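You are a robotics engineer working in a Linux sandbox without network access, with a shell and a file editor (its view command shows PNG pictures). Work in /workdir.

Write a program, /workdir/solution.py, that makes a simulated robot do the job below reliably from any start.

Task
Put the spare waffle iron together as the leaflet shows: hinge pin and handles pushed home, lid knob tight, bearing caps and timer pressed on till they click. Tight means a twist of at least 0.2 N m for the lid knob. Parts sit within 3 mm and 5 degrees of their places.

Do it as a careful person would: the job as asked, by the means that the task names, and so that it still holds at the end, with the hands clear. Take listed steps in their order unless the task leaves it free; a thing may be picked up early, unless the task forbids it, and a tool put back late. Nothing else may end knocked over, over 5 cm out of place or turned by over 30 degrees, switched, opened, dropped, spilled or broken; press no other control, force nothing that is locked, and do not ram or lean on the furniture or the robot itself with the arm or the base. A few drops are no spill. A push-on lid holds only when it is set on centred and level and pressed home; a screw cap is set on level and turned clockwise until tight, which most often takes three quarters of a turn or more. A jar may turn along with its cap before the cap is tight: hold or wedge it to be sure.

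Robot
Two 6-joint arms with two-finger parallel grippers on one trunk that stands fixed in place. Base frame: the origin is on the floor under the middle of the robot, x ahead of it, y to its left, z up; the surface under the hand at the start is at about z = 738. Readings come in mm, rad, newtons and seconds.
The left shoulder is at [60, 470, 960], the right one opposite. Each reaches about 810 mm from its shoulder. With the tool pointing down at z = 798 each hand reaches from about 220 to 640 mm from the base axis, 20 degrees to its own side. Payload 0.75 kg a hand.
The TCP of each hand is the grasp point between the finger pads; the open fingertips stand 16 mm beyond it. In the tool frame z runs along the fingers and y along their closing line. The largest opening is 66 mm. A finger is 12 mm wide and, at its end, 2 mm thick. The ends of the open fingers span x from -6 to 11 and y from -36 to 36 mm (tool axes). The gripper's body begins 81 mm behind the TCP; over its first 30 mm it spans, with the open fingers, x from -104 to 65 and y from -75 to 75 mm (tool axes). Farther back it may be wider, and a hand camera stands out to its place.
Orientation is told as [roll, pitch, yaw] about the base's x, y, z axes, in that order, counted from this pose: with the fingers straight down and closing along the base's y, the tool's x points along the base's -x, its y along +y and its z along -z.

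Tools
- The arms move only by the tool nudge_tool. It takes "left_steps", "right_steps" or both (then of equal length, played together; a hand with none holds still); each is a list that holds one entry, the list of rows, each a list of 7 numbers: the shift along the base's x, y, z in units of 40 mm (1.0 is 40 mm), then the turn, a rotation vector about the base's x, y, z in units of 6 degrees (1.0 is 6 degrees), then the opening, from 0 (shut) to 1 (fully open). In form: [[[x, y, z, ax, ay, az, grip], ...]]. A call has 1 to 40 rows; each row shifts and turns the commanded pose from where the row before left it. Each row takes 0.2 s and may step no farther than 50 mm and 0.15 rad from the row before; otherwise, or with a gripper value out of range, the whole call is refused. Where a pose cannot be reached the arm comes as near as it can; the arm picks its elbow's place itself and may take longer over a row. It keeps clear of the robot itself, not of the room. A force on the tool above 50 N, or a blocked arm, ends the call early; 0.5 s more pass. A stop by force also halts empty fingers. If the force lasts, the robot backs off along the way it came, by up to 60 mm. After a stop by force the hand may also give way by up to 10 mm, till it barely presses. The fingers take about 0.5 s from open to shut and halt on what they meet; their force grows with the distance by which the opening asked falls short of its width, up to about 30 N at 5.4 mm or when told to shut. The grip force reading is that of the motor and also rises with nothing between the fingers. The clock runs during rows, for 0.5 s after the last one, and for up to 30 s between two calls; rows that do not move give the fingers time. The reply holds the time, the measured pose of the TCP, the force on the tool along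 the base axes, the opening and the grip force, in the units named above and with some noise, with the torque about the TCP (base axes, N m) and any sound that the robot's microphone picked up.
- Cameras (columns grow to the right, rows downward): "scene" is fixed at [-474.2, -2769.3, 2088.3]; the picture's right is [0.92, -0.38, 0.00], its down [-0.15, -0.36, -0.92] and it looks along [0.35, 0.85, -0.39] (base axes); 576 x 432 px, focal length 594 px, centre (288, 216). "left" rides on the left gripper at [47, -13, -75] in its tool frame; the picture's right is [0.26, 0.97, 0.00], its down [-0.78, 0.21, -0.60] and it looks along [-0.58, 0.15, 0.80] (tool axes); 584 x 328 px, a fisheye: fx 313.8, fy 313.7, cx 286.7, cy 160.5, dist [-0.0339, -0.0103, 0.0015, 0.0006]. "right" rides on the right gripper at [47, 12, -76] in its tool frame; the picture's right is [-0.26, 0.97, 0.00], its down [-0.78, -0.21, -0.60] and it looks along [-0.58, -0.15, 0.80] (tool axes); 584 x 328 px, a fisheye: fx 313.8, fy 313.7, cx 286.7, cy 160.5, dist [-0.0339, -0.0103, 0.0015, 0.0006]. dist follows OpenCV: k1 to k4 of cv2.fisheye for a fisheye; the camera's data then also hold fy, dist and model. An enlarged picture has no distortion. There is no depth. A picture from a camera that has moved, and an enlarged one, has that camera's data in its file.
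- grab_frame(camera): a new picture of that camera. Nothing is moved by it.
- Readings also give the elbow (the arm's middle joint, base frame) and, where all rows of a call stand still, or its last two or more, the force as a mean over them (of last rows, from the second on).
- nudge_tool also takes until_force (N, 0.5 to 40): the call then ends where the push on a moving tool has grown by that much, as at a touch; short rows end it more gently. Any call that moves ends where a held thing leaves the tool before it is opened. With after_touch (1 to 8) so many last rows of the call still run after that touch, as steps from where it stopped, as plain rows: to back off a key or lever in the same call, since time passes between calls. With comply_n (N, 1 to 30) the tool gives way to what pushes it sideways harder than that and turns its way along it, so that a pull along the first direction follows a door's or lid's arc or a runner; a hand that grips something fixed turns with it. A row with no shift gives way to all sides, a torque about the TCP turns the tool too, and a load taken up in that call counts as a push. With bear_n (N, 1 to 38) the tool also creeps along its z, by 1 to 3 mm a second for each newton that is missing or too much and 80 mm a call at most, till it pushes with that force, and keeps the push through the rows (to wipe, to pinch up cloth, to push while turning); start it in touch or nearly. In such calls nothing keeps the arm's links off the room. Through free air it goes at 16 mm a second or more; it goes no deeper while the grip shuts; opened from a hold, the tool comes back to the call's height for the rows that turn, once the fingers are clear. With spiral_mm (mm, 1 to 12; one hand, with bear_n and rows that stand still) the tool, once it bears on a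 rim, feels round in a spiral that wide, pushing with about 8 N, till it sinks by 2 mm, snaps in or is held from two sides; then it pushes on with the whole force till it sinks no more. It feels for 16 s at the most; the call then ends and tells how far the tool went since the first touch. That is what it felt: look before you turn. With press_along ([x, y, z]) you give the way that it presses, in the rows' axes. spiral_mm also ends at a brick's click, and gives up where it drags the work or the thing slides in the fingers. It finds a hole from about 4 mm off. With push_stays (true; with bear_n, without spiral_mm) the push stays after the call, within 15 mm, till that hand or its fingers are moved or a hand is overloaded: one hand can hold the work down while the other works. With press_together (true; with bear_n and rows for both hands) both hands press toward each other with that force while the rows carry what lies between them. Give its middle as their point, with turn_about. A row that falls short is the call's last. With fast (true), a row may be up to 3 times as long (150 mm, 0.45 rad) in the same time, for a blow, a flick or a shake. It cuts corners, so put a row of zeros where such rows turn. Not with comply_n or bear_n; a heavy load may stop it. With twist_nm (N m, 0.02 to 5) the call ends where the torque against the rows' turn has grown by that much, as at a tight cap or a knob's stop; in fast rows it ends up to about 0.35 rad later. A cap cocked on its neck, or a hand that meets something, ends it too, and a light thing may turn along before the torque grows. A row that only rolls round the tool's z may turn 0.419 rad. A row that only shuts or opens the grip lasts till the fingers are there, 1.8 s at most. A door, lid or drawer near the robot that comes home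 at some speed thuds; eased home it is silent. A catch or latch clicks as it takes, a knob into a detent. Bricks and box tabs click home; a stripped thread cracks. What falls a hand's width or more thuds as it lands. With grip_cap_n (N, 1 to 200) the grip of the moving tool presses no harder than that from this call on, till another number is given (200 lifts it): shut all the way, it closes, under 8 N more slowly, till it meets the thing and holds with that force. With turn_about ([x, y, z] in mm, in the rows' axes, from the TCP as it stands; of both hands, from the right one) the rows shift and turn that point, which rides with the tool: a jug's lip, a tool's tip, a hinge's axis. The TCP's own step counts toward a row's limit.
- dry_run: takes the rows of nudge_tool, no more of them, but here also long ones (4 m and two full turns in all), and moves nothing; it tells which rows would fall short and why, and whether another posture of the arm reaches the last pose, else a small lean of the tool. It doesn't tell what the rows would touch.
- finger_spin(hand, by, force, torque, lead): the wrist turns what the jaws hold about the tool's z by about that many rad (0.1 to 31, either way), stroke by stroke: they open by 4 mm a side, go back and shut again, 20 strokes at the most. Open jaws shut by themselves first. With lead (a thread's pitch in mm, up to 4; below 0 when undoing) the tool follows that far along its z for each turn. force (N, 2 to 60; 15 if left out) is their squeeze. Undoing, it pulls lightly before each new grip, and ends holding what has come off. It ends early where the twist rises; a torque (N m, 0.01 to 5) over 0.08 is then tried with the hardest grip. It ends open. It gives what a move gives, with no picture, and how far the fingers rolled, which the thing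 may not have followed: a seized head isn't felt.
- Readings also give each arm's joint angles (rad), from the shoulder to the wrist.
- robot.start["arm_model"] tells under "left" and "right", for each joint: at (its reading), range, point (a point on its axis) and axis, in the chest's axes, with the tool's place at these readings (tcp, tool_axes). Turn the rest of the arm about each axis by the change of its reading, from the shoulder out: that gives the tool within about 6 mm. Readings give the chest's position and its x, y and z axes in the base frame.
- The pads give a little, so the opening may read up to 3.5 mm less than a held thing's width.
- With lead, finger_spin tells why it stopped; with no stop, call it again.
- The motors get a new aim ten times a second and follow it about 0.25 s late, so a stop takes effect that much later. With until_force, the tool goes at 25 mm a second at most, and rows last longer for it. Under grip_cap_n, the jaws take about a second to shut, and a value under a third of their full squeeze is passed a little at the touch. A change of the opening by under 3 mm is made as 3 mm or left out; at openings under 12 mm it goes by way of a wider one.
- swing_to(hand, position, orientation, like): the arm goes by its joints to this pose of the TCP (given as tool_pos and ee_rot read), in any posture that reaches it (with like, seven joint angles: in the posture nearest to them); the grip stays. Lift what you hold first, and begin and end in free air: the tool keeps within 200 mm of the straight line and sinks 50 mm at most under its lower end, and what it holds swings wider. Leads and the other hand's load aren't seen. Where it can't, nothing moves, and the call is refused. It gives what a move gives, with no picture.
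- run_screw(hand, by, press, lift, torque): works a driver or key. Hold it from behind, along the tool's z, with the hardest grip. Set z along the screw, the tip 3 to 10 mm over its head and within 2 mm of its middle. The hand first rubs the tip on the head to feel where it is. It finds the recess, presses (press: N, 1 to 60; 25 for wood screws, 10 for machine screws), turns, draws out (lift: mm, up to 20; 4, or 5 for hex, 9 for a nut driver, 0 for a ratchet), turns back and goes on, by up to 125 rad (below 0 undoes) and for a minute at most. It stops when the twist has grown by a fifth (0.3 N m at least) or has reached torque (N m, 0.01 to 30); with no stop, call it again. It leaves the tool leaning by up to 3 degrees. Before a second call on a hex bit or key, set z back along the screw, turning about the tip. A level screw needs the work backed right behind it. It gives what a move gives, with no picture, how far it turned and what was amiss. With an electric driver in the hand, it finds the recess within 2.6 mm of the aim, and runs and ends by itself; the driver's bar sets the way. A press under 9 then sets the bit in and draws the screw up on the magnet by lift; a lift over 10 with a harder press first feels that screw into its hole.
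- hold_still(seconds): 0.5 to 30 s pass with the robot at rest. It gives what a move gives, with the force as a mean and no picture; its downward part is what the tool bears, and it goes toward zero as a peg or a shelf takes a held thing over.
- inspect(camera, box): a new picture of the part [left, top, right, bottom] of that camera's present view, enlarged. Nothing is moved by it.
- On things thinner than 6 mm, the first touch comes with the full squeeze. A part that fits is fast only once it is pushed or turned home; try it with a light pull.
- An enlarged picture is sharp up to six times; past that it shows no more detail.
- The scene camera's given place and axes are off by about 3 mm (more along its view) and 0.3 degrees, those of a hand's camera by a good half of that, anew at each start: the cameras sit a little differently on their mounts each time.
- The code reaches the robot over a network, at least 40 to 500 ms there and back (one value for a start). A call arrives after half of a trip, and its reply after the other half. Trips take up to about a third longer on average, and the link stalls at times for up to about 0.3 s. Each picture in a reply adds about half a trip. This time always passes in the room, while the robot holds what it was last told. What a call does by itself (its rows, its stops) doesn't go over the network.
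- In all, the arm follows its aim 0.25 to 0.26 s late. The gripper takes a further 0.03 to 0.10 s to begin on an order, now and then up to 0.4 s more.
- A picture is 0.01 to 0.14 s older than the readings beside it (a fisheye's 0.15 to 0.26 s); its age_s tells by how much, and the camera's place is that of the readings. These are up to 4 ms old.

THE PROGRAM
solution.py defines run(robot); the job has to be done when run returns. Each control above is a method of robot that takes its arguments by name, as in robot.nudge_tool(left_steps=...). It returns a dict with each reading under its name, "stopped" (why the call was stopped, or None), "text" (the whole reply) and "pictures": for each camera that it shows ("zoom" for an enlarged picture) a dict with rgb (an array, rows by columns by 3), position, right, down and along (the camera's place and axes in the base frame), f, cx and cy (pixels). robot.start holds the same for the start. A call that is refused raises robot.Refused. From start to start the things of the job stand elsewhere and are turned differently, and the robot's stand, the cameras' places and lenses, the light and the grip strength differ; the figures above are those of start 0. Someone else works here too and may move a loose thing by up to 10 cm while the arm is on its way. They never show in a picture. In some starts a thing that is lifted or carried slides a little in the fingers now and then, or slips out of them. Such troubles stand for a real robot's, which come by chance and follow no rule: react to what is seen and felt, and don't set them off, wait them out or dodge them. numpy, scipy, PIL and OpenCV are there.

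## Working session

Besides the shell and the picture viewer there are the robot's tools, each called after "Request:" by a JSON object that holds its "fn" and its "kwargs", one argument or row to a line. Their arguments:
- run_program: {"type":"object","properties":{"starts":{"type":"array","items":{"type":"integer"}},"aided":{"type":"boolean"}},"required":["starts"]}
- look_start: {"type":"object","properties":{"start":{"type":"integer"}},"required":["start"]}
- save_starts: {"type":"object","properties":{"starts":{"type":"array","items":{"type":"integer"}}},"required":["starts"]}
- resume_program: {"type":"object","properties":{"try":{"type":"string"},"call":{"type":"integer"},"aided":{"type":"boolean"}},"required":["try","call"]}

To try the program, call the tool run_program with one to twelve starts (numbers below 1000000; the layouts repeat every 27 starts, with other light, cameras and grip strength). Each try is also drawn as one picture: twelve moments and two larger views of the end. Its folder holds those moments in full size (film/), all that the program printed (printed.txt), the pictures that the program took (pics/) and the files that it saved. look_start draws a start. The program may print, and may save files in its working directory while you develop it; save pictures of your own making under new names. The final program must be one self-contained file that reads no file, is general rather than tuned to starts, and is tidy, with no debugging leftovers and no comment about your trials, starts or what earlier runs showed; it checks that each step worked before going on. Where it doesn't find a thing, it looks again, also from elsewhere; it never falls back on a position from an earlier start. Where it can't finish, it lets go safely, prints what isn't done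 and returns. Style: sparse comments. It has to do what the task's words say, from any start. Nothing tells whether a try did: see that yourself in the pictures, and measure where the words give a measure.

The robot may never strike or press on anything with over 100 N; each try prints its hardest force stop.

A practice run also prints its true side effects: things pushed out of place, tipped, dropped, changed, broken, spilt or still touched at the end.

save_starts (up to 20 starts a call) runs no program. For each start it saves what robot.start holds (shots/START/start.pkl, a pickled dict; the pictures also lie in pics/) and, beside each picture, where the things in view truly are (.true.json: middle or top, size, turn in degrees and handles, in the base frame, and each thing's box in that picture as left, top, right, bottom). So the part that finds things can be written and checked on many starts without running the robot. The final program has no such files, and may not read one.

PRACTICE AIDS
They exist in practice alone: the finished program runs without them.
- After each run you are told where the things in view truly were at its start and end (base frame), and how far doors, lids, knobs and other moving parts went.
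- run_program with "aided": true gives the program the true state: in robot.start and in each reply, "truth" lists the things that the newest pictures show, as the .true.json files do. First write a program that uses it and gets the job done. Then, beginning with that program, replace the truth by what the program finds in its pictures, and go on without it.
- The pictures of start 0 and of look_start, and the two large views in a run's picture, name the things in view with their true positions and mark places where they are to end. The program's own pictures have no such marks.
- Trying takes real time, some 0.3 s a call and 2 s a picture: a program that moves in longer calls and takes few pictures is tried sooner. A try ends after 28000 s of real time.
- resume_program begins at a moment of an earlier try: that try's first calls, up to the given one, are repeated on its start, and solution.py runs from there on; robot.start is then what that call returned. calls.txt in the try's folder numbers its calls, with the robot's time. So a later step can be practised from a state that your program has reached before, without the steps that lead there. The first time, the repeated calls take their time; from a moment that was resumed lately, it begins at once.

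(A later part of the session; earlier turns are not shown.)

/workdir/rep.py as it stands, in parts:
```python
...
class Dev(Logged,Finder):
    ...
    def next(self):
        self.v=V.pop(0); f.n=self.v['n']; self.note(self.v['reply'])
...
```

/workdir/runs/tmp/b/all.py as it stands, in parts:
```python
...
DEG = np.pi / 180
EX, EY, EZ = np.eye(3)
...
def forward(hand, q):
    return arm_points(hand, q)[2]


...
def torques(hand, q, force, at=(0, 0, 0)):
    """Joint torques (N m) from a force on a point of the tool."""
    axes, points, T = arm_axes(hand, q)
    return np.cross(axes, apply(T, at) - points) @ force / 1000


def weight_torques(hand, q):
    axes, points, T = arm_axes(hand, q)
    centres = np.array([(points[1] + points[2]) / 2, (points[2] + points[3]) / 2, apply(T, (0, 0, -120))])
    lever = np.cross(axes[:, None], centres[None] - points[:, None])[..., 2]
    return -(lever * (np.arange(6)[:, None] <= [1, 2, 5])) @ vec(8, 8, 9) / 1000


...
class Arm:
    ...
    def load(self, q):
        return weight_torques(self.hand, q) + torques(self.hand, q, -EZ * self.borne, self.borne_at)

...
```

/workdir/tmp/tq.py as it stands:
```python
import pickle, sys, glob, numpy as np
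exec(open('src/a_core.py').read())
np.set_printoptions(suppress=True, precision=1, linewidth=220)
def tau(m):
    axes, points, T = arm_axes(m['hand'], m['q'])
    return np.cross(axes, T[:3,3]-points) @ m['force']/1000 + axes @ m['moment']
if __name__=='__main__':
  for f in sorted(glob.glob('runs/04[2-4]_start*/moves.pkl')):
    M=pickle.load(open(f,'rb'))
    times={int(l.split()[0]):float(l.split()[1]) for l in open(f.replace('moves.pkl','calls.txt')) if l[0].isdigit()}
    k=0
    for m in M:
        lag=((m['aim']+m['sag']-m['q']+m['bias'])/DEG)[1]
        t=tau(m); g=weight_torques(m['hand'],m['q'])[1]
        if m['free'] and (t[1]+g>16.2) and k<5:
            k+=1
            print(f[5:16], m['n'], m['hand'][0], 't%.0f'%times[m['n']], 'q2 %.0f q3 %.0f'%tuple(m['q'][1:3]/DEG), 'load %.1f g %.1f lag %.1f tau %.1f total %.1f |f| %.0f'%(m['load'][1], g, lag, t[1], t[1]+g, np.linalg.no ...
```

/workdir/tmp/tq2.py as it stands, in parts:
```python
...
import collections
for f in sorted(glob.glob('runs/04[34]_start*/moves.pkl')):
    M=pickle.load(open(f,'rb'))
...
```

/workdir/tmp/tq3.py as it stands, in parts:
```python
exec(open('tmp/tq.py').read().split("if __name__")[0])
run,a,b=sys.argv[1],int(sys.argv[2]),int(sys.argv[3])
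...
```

```bash
cd /workdir && cat > tmp/tq4.py <<'E'
exec(open('tmp/tq.py').read().split("if __name__")[0])
import re
for f in sorted(glob.glob('runs/04[34]_start*/moves.pkl')):
    M=pickle.load(open(f,'rb'))
    if len(M)<300: continue
    txt=open(f.replace('moves.pkl','out.txt')).read()
    out=[]
    for name,hand,c in re.findall(r'== take (bossed grid|lid|drip pan|housing) (left|right) c(\d+)',txt):
        H=[m for m in M if m['hand']==hand and m['n']>int(c)][:16]
        b=[(m['load'][1]-weight_torques(hand,m['q'])[1]) for m in H]
        k=next((i for i,x in enumerate(b) if x>0.3),None)
        if k is None: continue
        m,p=H[k],H[k-1]; lev=torques(hand,m['q'],-EZ); g=weight_torques(hand,m['q'])
        lag=(m['aim']-m['q'])/DEG
        dz=forward(hand,m['q'])[2,3]-forward(hand,p['q'])[2,3]
        print(f[5:16],'%-8s'%name[:7],hand[0],m['n'],'g %.1f lev %.2f lag2 %.1f (before %.1f s%d) lag3 %.1f s%d dz %2.0f fz %.0f'%(g[1],lev[1],lag[1],((p['aim']-p['q'])/DEG)[1],p['side'][1],lag[2],m['side'][2],dz,m['force'][2]), 'next', 'ok' if k+1<len(H) and H[k+1]['free'] else 'STOP')
E
python tmp/tq4.py | sort -k2,2 -s
```

```text
043_start0/ bossed   l 729 g 8.5 lev 0.56 lag2 -3.3 (before -2.3 s-1) lag3 0.4 s1 dz 25 fz -14 next ok
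043_start2/ bossed   l 755 g 8.4 lev 0.56 lag2 -2.9 (before -2.0 s-1) lag3 -0.2 s1 dz 24 fz -7 next ok
043_start2/ bossed   l 785 g 8.2 lev 0.52 lag2 -3.1 (before -1.9 s-1) lag3 -0.7 s1 dz 20 fz -16 next STOP
043_start2/ bossed   l 829 g 7.9 lev 0.48 lag2 -2.8 (before -1.8 s-1) lag3 -0.6 s1 dz 22 fz -16 next STOP
043_start2/ bossed   l 888 g 7.5 lev 0.41 lag2 -2.6 (before -1.6 s-1) lag3 -0.4 s1 dz 22 fz -16 next ok
043_start22 bossed   l 869 g 8.6 lev 0.55 lag2 -2.8 (before -2.0 s-1) lag3 -0.8 s0 dz 20 fz -15 next STOP
043_start22 bossed   l 956 g 7.6 lev 0.43 lag2 -3.0 (before -1.9 s-1) lag3 0.2 s0 dz 23 fz -15 next STOP
044_start1/ bossed   l 1024 g 8.5 lev 0.57 lag2 -2.9 (before -1.8 s-1) lag3 -2.2 s0 dz 18 fz -16 next STOP
044_start1/ bossed   l 1055 g 8.3 lev 0.54 lag2 -3.4 (before -2.2 s-1) lag3 -0.9 s-1 dz 20 fz -17 next ok
044_start10 bossed   l 931 g 8.4 lev 0.56 lag2 -2.8 (before -2.1 s-1) lag3 -0.9 s-1 dz 25 fz -13 next ok
044_start12 bossed   l 814 g 8.5 lev 0.57 lag2 -3.2 (before -2.1 s-1) lag3 -1.8 s-1 dz 19 fz -17 next ok
044_start17 bossed   l 869 g 8.4 lev 0.57 lag2 -3.2 (before -2.2 s-1) lag3 -1.1 s0 dz 20 fz -17 next ok
044_start19 bossed   l 919 g 8.4 lev 0.57 lag2 -3.5 (before -2.2 s-1) lag3 -1.3 s0 dz 19 fz -17 next STOP
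044_start19 bossed   l 1017 g 8.2 lev 0.54 lag2 -3.2 (before -1.9 s-1) lag3 -1.1 s-1 dz 20 fz -16 next STOP
044_start19 bossed   l 1081 g 7.8 lev 0.52 lag2 -3.0 (before -2.0 s-1) lag3 -1.2 s0 dz 21 fz -17 next ok
044_start22 bossed   l 836 g 8.6 lev 0.56 lag2 -3.3 (before -2.3 s-1) lag3 -1.0 s-1 dz 22 fz -15 next ok
044_start6/ bossed   l 774 g 8.5 lev 0.58 lag2 -3.1 (before -1.8 s-1) lag3 -1.6 s-1 dz 17 fz -17 next STOP
044_start6/ bossed   l 809 g 8.1 lev 0.54 lag2 -3.3 (before -1.8 s-1) lag3 -1.2 s-1 dz 18 fz -16 next ok
044_start7/ bossed   l 865 g 8.4 lev 0.57 lag2 -2.9 (before -2.0 s-1) lag3 -0.9 s0 dz 25 fz -13 next ok
044_start9/ bossed   l 830 g 8.5 lev 0.57 lag2 -4.5 (before -1.6 s-1) lag3 -1.9 s0 dz  2 fz -27 next STOP
044_start9/ bossed   l 867 g 7.8 lev 0.51 lag2 -3.1 (before -1.9 s-1) lag3 -1.1 s-1 dz 21 fz -17 next ok
043_start0/ drip pa  r 332 g 8.6 lev 0.55 lag2 -2.7 (before -2.3 s-1) lag3 0.2 s1 dz 27 fz -12 next ok
043_start10 drip pa  r 414 g 8.5 lev 0.59 lag2 -2.5 (before -2.1 s-1) lag3 -0.6 s1 dz 30 fz -10 next ok
043_start2/ drip pa  r 330 g 8.8 lev 0.55 lag2 -3.1 (before -2.1 s-1) lag3 -0.2 s-1 dz 28 fz -9 next ok
043_start22 drip pa  r 396 g 8.7 lev 0.52 lag2 -2.4 (before -1.9 s-1) lag3 -0.6 s-1 dz 28 fz -9 next ok
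043_start6/ drip pa  r 316 g 8.7 lev 0.52 lag2 -2.3 (before -1.6 s-1) lag3 -0.9 s-1 dz 26 fz -10 next ok
044_start1/ drip pa  r 403 g 8.6 lev 0.55 lag2 -2.5 (before -2.0 s-1) lag3 -0.8 s-1 dz 30 fz -10 next ok
044_start1/ drip pa  r 532 g 8.0 lev 0.47 lag2 -2.2 (before -2.1 s-1) lag3 -0.6 s-1 dz 30 fz -9 next ok
044_start1/ drip pa  r 532 g 8.0 lev 0.47 lag2 -2.2 (before -2.1 s-1) lag3 -0.6 s-1 dz 30 fz -9 next ok
044_start10 drip pa  r 455 g 8.5 lev 0.59 lag2 -2.5 (before -2.2 s-1) lag3 0.8 s1 dz 29 fz -10 next ok
044_start12 drip pa  r 352 g 8.5 lev 0.58 lag2 -2.7 (before -1.9 s-1) lag3 -1.2 s-1 dz 26 fz -11 next ok
044_start14 drip pa  r 375 g 8.7 lev 0.52 lag2 -2.3 (before -2.0 s-1) lag3 -0.3 s-1 dz 30 fz -9 next ok
044_start14 drip pa  r 419 g 6.9 lev 0.42 lag2 -2.0 (before -0.2 s1) lag3 -0.2 s-1 dz 30 fz -9 next ok
044_start17 drip pa  r 379 g 8.6 lev 0.56 lag2 -2.6 (before -1.9 s-1) lag3 -2.7 s0 dz 24 fz -13 next ok
044_start19 drip pa  r 391 g 9.0 lev 0.61 lag2 -1.9 (before -1.6 s-1) lag3 -1.5 s0 dz 26 fz -9 next ok
044_start19 drip pa  r 416 g 8.9 lev 0.53 lag2 -2.1 (before -1.1 s-1) lag3 -1.3 s-1 dz 27 fz -8 next ok
044_start22 drip pa  r 348 g 8.7 lev 0.53 lag2 -1.8 (before -0.9 s-1) lag3 -1.1 s-1 dz 28 fz -8 next ok
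044_start5/ drip pa  r 344 g 10.4 lev 0.70 lag2 -5.5 (before -0.9 s1) lag3 0.7 s1 dz  1 fz -21 next STOP
044_start5/ drip pa  r 376 g 10.3 lev 0.71 lag2 -1.6 (before -0.5 s1) lag3 -0.9 s0 dz  0 fz -27 next STOP
044_start5/ drip pa  r 408 g 10.3 lev 0.71 lag2 -1.7 (before -0.8 s1) lag3 -0.5 s0 dz  1 fz -26 next STOP
044_start5/ drip pa  r 442 g 10.3 lev 0.72 lag2 -1.2 (before -0.2 s1) lag3 -1.7 s0 dz  0 fz 2 next STOP
044_start5/ drip pa  r 479 g 10.2 lev 0.71 lag2 -1.6 (before -0.3 s1) lag3 -0.9 s0 dz  0 fz -27 next STOP
044_start6/ drip pa  r 311 g 8.8 lev 0.52 lag2 -3.4 (before -2.4 s-1) lag3 0.2 s-1 dz 27 fz -10 next ok
044_start7/ drip pa  r 415 g 8.7 lev 0.54 lag2 -2.6 (before -2.0 s-1) lag3 -0.3 s0 dz 26 fz -10 next ok
044_start9/ drip pa  r 368 g 8.7 lev 0.54 lag2 -2.4 (before -2.1 s-1) lag3 -1.0 s-1 dz 30 fz -9 next ok
043_start0/ housing  l 87 g 5.8 lev 0.35 lag2 -2.0 (before -0.3 s1) lag3 -0.9 s-1 dz 28 fz -14 next ok
043_start10 housing  l 138 g 5.9 lev 0.35 lag2 -2.0 (before -0.3 s1) lag3 -1.0 s-1 dz 28 fz -17 next ok
043_start2/ housing  l 92 g 6.3 lev 0.38 lag2 -2.2 (before -0.4 s1) lag3 -0.6 s-1 dz 30 fz -13 next ok
043_start22 housing  l 141 g 6.5 lev 0.40 lag2 -1.9 (before -0.3 s1) lag3 -0.8 s-1 dz 30 fz -11 next ok
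043_start6/ housing  l 100 g 6.5 lev 0.39 lag2 -2.4 (before -0.2 s1) lag3 -1.0 s-1 dz 27 fz -16 next ok
044_start1/ housing  l 110 g 6.1 lev 0.36 lag2 -2.3 (before -0.2 s1) lag3 -0.8 s-1 dz 28 fz -15 next ok
044_start1/ housing  l 658 g 5.8 lev 0.35 lag2 -1.8 (before -0.2 s1) lag3 -1.4 s-1 dz 30 fz -15 next ok
044_start10 housing  l 161 g 5.9 lev 0.35 lag2 -2.3 (before -0.1 s1) lag3 -0.7 s-1 dz 27 fz -16 next ok
044_start12 housing  l 92 g 6.1 lev 0.36 lag2 -2.1 (before -0.4 s1) lag3 -1.0 s-1 dz 29 fz -14 next ok
044_start14 housing  l 112 g 6.9 lev 0.40 lag2 -2.6 (before -0.3 s1) lag3 -0.8 s-1 dz 26 fz -15 next ok
044_start17 housing  l 124 g 7.4 lev 0.44 lag2 -2.2 (before -0.3 s1) lag3 -0.6 s-1 dz 31 fz -10 next ok
044_start19 housing  l 91 g 7.5 lev 0.45 lag2 -2.7 (before -1.9 s-1) lag3 -0.8 s-1 dz 29 fz -15 next ok
044_start22 housing  l 122 g 6.5 lev 0.39 lag2 -1.8 (before 0.1 s1) lag3 -0.9 s-1 dz 31 fz -10 next ok
044_start5/ housing  l 123 g 7.2 lev 0.44 lag2 -2.5 (before -0.3 s1) lag3 -0.5 s-1 dz 30 fz -12 next ok
044_start6/ housing  l 86 g 6.4 lev 0.39 lag2 -2.4 (before -0.1 s1) lag3 -1.0 s-1 dz 27 fz -16 next ok
044_start7/ housing  l 152 g 5.6 lev 0.33 lag2 -1.9 (before -0.3 s1) lag3 -1.1 s-1 dz 29 fz -14 next ok
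044_start7/ housing  l 517 g 5.7 lev 0.34 lag2 -2.0 (before -0.4 s1) lag3 -1.1 s-1 dz 29 fz -14 next ok
044_start9/ housing  l 126 g 5.2 lev 0.31 lag2 -1.9 (before -0.1 s1) lag3 -0.9 s-1 dz 29 fz -15 next ok
044_start9/ housing  l 479 g 7.4 lev 0.44 lag2 -2.5 (before -0.2 s1) lag3 -1.1 s-1 dz 27 fz -15 next ok
043_start0/ lid      r 771 g 6.5 lev 0.40 lag2 -1.4 (before 0.3 s1) lag3 -1.2 s-1 dz 33 fz -9 next ok
043_start2/ lid      r 928 g 5.1 lev 0.32 lag2 -2.2 (before -0.5 s1) lag3 -0.8 s-1 dz 29 fz -16 next ok
044_start1/ lid      r 1109 g 6.0 lev 0.36 lag2 -2.2 (before -0.4 s1) lag3 -1.7 s-1 dz 29 fz -14 next ok
044_start10 lid      r 986 g 5.7 lev 0.35 lag2 -2.6 (before -0.3 s1) lag3 0.2 s-1 dz 27 fz -14 next ok
044_start12 lid      r 867 g 5.8 lev 0.36 lag2 -1.2 (before 0.3 s1) lag3 -1.1 s-1 dz 33 fz -10 next ok
044_start12 lid      r 942 g 5.8 lev 0.36 lag2 -6.1 (before -3.8 s1) lag3 6.1 s-1 dz 27 fz -11 next ok
044_start17 lid      r 954 g 6.7 lev 0.40 lag2 -2.7 (before -1.0 s1) lag3 -2.7 s-1 dz 28 fz -13 next STOP
044_start17 lid      r 1066 g 7.2 lev 0.43 lag2 -2.8 (before -1.8 s-1) lag3 -0.0 s-1 dz 27 fz -12 next ok
044_start19 lid      r 1171 g 7.4 lev 0.43 lag2 -3.8 (before -1.3 s0) lag3 -0.3 s-1 dz 28 fz -14 next STOP
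044_start22 lid      r 916 g 4.9 lev 0.32 lag2 -2.1 (before -0.3 s1) lag3 -1.0 s-1 dz 27 fz -17 next ok
044_start6/ lid      r 907 g 4.9 lev 0.32 lag2 -3.5 (before -1.7 s1) lag3 -0.4 s-1 dz 28 fz -15 next ok
044_start7/ lid      r 126 g 5.9 lev 0.36 lag2 -2.2 (before -0.3 s1) lag3 -0.9 s-1 dz 29 fz -15 next ok
044_start7/ lid      r 918 g 5.8 lev 0.35 lag2 -2.3 (before -0.2 s1) lag3 -0.2 s-1 dz 29 fz -15 next ok
044_start9/ lid      r 103 g 4.6 lev 0.29 lag2 -1.8 (before -0.4 s1) lag3 -0.6 s-1 dz 29 fz -13 next ok
044_start9/ lid      r 925 g 4.6 lev 0.29 lag2 -2.0 (before -0.5 s1) lag3 -0.6 s-1 dz 29 fz -13 next ok
```

```bash
cd /workdir; wc -l src/*.py; cat mk.sh; cat src/m_job.py
```

```text
   218 src/a_core.py
   182 src/b_shape.py
   113 src/c_edge.py
   167 src/d_parts.py
    52 src/dev_kin.py
   177 src/dev_log.py
    82 src/dev_min.py
   170 src/e_belief.py
   222 src/f_arm.py
   151 src/g_find.py
   351 src/h_world.py
   305 src/i_survey.py
   344 src/j_hands.py
   265 src/k_table.py
   263 src/l_fit.py
   263 src/l_pair.py
   320 src/m_job.py
  3645 total
#!/bin/bash
# usage: mk.sh extra files...
cat src/[a-z]_*.py "$@" > solution.py && python -m py_compile solution.py && wc -l solution.py


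# ---------------------------------------------------------------- the leaflet's steps

ORDER = (PAN, BLOCK, BLOCK, HOUSING, CAP, CAP, HANDLE, EARED, BOSSED, LID, PIN, KNOB, TIMER, HANDLE)
ROLL, TIGHT, TIGHT_AT_LEAST = 2.6, 0.5, 0.36
CAP_PRESSES = presses_on((0, 0, 36.2), EY, 26) + presses_on((0, 0, 36.2), EX, 16)
TIMER_PRESSES = presses_on((0, 0, 19.5), EX, 30)
PIN_PRESSES = presses_on((0, -28, 20), EX, 14)


class Job(Pair):
    done = 0

    def steps(self):
        frame, housing, lid = self.frame, self.housing, self.lid
        handle = lambda base, z: Seat(HANDLE, base, flat(221, 0, z), 66, -EX, (-37, 0, 10))
        return [(self.fit_pan, Seat(PAN, frame, flat(0, 0, 18), 5)),
                *[(self.fit_block, Seat(BLOCK, frame, flat(x, 0, 92), 12)) for x in (-150, 150)],
                (self.fit_housing, Seat(HOUSING, frame, flat(0, 0, 106), 12)),
                *[(self.fit_clip, Seat(CAP, frame, flat(x, 0, 104), 28, short=4)) for x in (-150, 150)],
                (self.fit_handle, handle(housing, 10)),
                (self.fit_eared, Seat(EARED, housing, flat(0, 0, 4), 22, short=7)),
                (self.fit_bossed, Seat(BOSSED, housing, flat(0, 0, 23), 6)),
                (self.fit_lid, Seat(LID, housing, flat(0, 0, 30), 15, mouth=(-116, 0, -8))),
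                (self.fit_pin, Seat(PIN, housing, flat(-116, -13, 30), 60, EY, (0, 45, 10))),
                (self.fit_knob, Seat(KNOB, lid, flat(0, 0, 35), 15.6, short=5)),
                (self.fit_clip, Seat(TIMER, lid, flat(57.75, 0, 36), 10, short=3.5)),
                (self.fit_handle, handle(lid, 12))]

    def plug_in(self, seat, arms, grips=None):
        self.install(seat, arms, lambda arm: self.enter(arm, seat) and self.slide_in(arm, seat), grips)

    def lay_on(self, seat, arms, within):
        def go_in(arm):
            self.advance(arm, lambda: seat.tool(), -EZ, 5.0, 2.0, step=3.0)
            self.true_up(arm, seat, within)
            return seat.out() < 4
        self.install(seat, arms, go_in)

    def insist(self, seat, *limits):
        if not seat.holds(*limits):
            seat.part.fitted = False
            raise Trouble(f"the {seat.kind.name} does not sit in its place")

    def fit_pan(self, seat):
        self.lay_on(seat, [self.right], 1.2)
        self.insist(seat, 1.5, 2.4, 3)

    def fit_block(self, seat):
        self.plug_in(seat, self.arms[::-1])
        self.insist(seat, 2.5)

    def fit_housing(self, seat):
        if not seat.part.fitted:
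            self.stage_housing(seat)
            self.bring_by_both(seat, self.left)
            self.release_by_both(seat.part, seat.base, seat.local)
        self.review(seat)
        self.insist(seat, 2.5)

    def fit_clip(self, seat):
        clicks = self.clicks
        self.plug_in(seat, self.arms[::-1])
        self.insist(seat, 6.5)
        self.press(seat, CAP_PRESSES if seat.kind is CAP else TIMER_PRESSES, 38.0)
        if self.clicks == clicks:
            self.review(seat)
            self.insist(seat, 4, 2.5, 5)
            if self.tries < 2 or not seat.holds(1.0):
                raise Trouble(f"the {seat.kind.name} has not clicked")

    def push_home(self, seat, face):
        for _ in range(2):
            if seat.out() > 1.0:
                self.poke(self.right, seat, face)
        if not seat.holds(1.8, 4, 45):
            raise Trouble(f"the {seat.kind.name} is not home")

    def fit_handle(self, seat):
        go_in = lambda arm: self.enter(arm, seat) and (self.slide_in(arm, seat, 2) or seat.out() < 25)
        self.install(seat, [self.right], go_in, [g for g in every_grip(HANDLE) if g.T[0, 0] > 0])
        self.push_home(seat, vec(37, 0, 12))

    def fit_eared(self, seat):
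        """Both hands bring the grid into the housing; then the right one sways its ears into the notches."""
        part, arm = seat.part, self.right
        if not part.fitted:
            self.stage_eared(seat)
            self.bring_by_both(seat, arm)
            self.leave(self.left)
            try:
                self.sway_in(arm, seat)
            finally:
                self.release_by_both(part, seat.base, seat.local)
        self.review(seat)
        self.insist(seat, 2.0, 2.8, 1.8)

    def sway_in(self, arm, seat):
        part, held = seat.part, inv(seat.part.local)
        ear = apply(held, PAD)
        for k in range(4):
            self.advance(arm, lambda: seat.pose() @ held, -EZ, 4.0, 2.0, step=3.0)
            self.study(arm, seat, 1.5)
            self.report(seat)
            if seat.holds(1.8, 4, 1.8):
                return self.true_up(arm, seat, 1.3)
            self.play(arm, [seat.pose(-1) @ pose(ear + 2.5 * np.sin(a / 3) * EX, rz((1.5 + k) * DEG * np.sin(a)))
                            @ pose(-ear) @ held for a in np.arange(1, 37) * np.pi / 6], -2 * EZ)

    def fit_bossed(self, seat):
        """The left arm cannot hold the grid out so far, so the frame comes to meet it."""
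        if not seat.part.fitted and seat.part.centre()[1] > 0:
            self.frame_to_left(615)
        self.lay_on(seat, self.arms, 1.0)
        self.insist(seat, 1.8, 2.5, 2.5)

    def fit_lid(self, seat):
        """The lid goes over the grid's stud first, then its knuckle is swayed in between the lugs."""
        self.slide_frame(self.stops[1], self.left)
        x, y = apply(inv(self.housing.pose()), self.of_kind(BOSSED)[0].pose()[:3, 3])[:2]
        stud = Seat(LID, self.housing, flat(x, y, 30, y / 116), 25, mouth=seat.mouth, short=19)
        stud.part = self.lid

        def go_in(arm):
            if not self.enter(arm, stud):
                return False
            self.play(arm, [stud.pose(19 - k / 4) @ flat(0, 0, 0, 2.5 * DEG * np.sin(k * np.pi / 4))
                            @ inv(self.lid.local) for k in range(1, 37)])
            self.study(arm, seat, 2.0)
            self.report(seat)
            if apply(inv(seat.pose()) @ self.lid.pose(), (-116, 0, 0))[2] > 15:
                return False
            self.advance(arm, lambda: seat.tool(), -EZ, 6.0, 2.0, step=3.0)
            self.true_up(arm, seat, 0.9, (48, 0, 0))
            return seat.out() < 3
        self.install(stud, [self.right], go_in, [g for g in every_grip(LID) if g.T[0, 0] > 0])
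        self.report(seat)
        self.insist(seat, 2.0, 4.0, 3)

    def fit_pin(self, seat):
        self.plug_in(seat, [self.right], [g for g in every_grip(PIN) if g.T[1, 0] < 0])
        self.push_home(seat, vec(0, -45, 10))
        for _ in range(2):
            if abs(seat.part.pose()[2, 0]) > 2.5 * DEG:
                self.press(seat, PIN_PRESSES, 2.0)
                self.review(seat)

    def roll(self, arm, q, start, end, step=0.14, **how):
        """Turns the wrist alone; the other joints stay at q."""
        self.get_in_step(arm)
        angles = np.linspace(start, end, int(abs(end - start) / step) + 2)[1:]
        return self.send({arm: arm.rows([np.r_[q[:5], a] for a in angles]) + arm.still(2)}, **how)

    def stroke(self, arm, seat, sense):
        """Grips the knob and turns it once as far as the wrist goes; True if it has become tight."""
        self.set_grip(arm, 44)
        self.roll(arm, arm.q, arm.q[5], -sense * ROLL)
        axis = lambda: apply(seat.pose(), (0, 0, 14)) + seat.aside()
        self.settle(arm, lambda: pose(axis() + PAD[2] * EZ, rz(yaw_of(arm.pose() @ pose(R=DOWN))) @ DOWN), 0.7, 3)
        q = arm.q
        self.set_grip(arm, 0)
        if arm.width < 22:
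            raise Trouble("the fingers missed the lid knob")
        if self.roll(arm, q, q[5], sense * ROLL, **({"twist_nm": 0.25} if sense > 0 else {})):
            return False
        twists = [0.0]
        for aim in np.arange(arm.q[5], min(arm.q[5] + 0.8, ROLL + 0.35), 3 * DEG):
            self.roll(arm, q, aim, aim + 3 * DEG, 0.03)
            twists.append(abs(self.reply[arm.hand + "_moment"][2]))
            if min(twists[-2:]) > TIGHT:
                break
        self.roll(arm, q, arm.q[5], arm.q[5])
        return np.mean(twists[-3:]) > TIGHT_AT_LEAST

    def turn_knob(self, seat, senses):
        """Makes strokes till the knob is tight; False if they run out first."""
        arm, knob, tight = self.right, seat.part, False
        _, grip = self.handiest([arm], knob, spin_grips())
        self.reach_for(arm, knob, grip)
        self.watch(self.left, knob.centre())
        for sense in senses:
            tight = self.stroke(arm, seat, sense)
            self.unsettle(0.5)
            knob.loosen(spread(0.5, 0.5, 1.5, 1, 1, 0.1))
            for view in self.pictures([self.left], knob.centre(), 200):
                self.measure_work(view)
            self.report(seat)
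            if tight:
                break
        self.draw_back(arm, 46)
        self.review(seat)
        return tight

    def fit_knob(self, seat):
        if not seat.part.fitted:
            stud = apply(inv(self.lid.pose()), self.of_kind(BOSSED)[0].pose()[:3, 3])
            seat.local = flat(*np.clip(stud[:2], -0.8, 0.8), 35)
            self.plug_in(seat, [self.right], spin_grips())
            self.insist(seat, 9)
        if not self.turn_knob(seat, [1] * 9):
            raise Trouble("the lid knob does not get tight")
        if not seat.holds(2.0):
            self.turn_knob(seat, [-1] * 3)
            raise Trouble("the lid knob binds before it is down")

    def centre_lid(self, seat):
        """The lid can swing a little on its pin, and the knob's twist takes it along."""
        arm, stem = self.right, vec(165, 0, 22)
        for _ in range(4):
            _, grip = self.handiest([arm], self.lid, grips_at(stem, EY, 14.2, play=9))
            self.make_way(arm, self.lid.pose() @ grip.T @ pose(-55 * EZ))
            self.unsettle()
            for view in self.pictures(self.arms[::-1], apply(self.lid.pose(), stem), 300):
                self.measure_work(view)
            self.report(seat)
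            if abs(seat.aside(stem) @ seat.pose()[:3, 1]) < 1.5:
                return
            self.reach_for(arm, self.lid, grip)
            self.set_grip(arm, 0)
            aside = lambda: apply(inv(seat.pose() @ grip.T) @ arm.pose(), PAD)[1] * arm.pose()[:3, 1]
            goal = shifted(arm.pose(), -aside())
            self.advance(arm, lambda: goal, -unit(aside()), 3.0, near=0.2, step=1.5)
            self.relax(arm)
            self.lid.put(self.housing, seat.local, spread(0.7, 1.0, 0.3, 0.2, 0.2, 0.5))
            self.draw_back(arm, grip.opening)
        if not seat.holds(2.0, 2.0, 1.0):
            raise Trouble("the lid does not lie square on the housing")

    def free_hands(self):
        for arm in self.arms:
            part = arm.held
            if part is not None and not arm.has_hold():
                arm.held, arm.borne = None, 0.0
                part.put(self.table, self.laid_like(part, UPRIGHT), np.zeros((6, 6)))
                self.lose(part)
            if arm.held is None and arm.touching is not None:
                self.relax(arm)
                self.draw_back(arm, arm.width + 16)
        for arm in self.arms:
            if arm.held is not None:
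                self.put_back(arm)
            arm.grip = 1.0

    def attempt(self, action, most):
        for self.tries in range(most):
            try:
                if self.tries:
                    self.free_hands()
                if self.tries and self.frame.fitted:
                    self.find_work()
                if self.lost:
                    self.survey()
                return action()
            except (Trouble, self.robot.Refused, np.linalg.LinAlgError) as trouble:
                self.troubled(trouble)
                if self.tries == most - 1 or isinstance(trouble, Missing):
                    raise

    def troubled(self, trouble):
        pass

    def do_step(self, step, seat):
        if seat.part is None or not seat.part.fitted:
            hand = min(SIDE, key=lambda hand: outreach(hand, seat.pose()))
            seat.part = min((p for p in self.of_kind(seat.kind) if not p.fitted), key=lambda p: outreach(hand, p.pose()))
        step(seat)

    def recheck(self, step, seat):
        """Does a step again if its part has worked loose since."""
        if seat.part.fitted:
            self.look_over(min(self.arms, key=lambda arm: outreach(arm.hand, seat.pose())), seat.part)
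            seat.part.loosen(spread(*0.3 + 1.5 * np.abs(seat.local_way), 1, 1, 1))
            self.review(seat)
        if not (seat.part.fitted and seat.holds(1.3, 3, 4)):
            self.do_step(step, seat)

    def assemble(self, steps):
        self.frame.fitted = True
        for step, seat in steps:
            self.attempt(lambda: self.do_step(step, seat), 5)
            self.done += 1

    def check_over(self, steps):
        self.attempt(lambda: self.centre_lid(next(seat for _, seat in steps if seat.kind is LID)), 3)
        for step, seat in steps:
            if seat.kind in (HANDLE, PIN) or self.pops and seat.kind in (CAP, TIMER):
                self.attempt(lambda: self.recheck(step, seat), 3)

    def work(self):
        for arm in self.arms:
            self.rest(arm)
        for arm in self.arms[::-1]:
            self.calibrate_mount(arm)
            self.get_bearings(arm)
            self.rest(arm)
        self.survey()
        self.plan_table()
        self.attempt(self.prepare, 8)
        steps = self.steps()
        self.assemble(steps)
        self.check_over(steps)

    def stand_back(self):
        for action in (self.free_hands, self.free_hands, lambda: self.rest(self.left), lambda: self.rest(self.right)):
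            try:
                action()
            except (Trouble, self.robot.Refused) as trouble:
                print(f"While clearing the hands: {trouble}.")


def run(robot):
    job = Job(robot)
    try:
        job.work()
        print("The waffle iron is assembled.")
    except (Trouble, robot.Refused, np.linalg.LinAlgError) as trouble:
        print(f"Stopped: {trouble}. Not done: {', '.join(k.name for k in ORDER[job.done:]) or 'the last check'}.")
    finally:
        job.stand_back()
```

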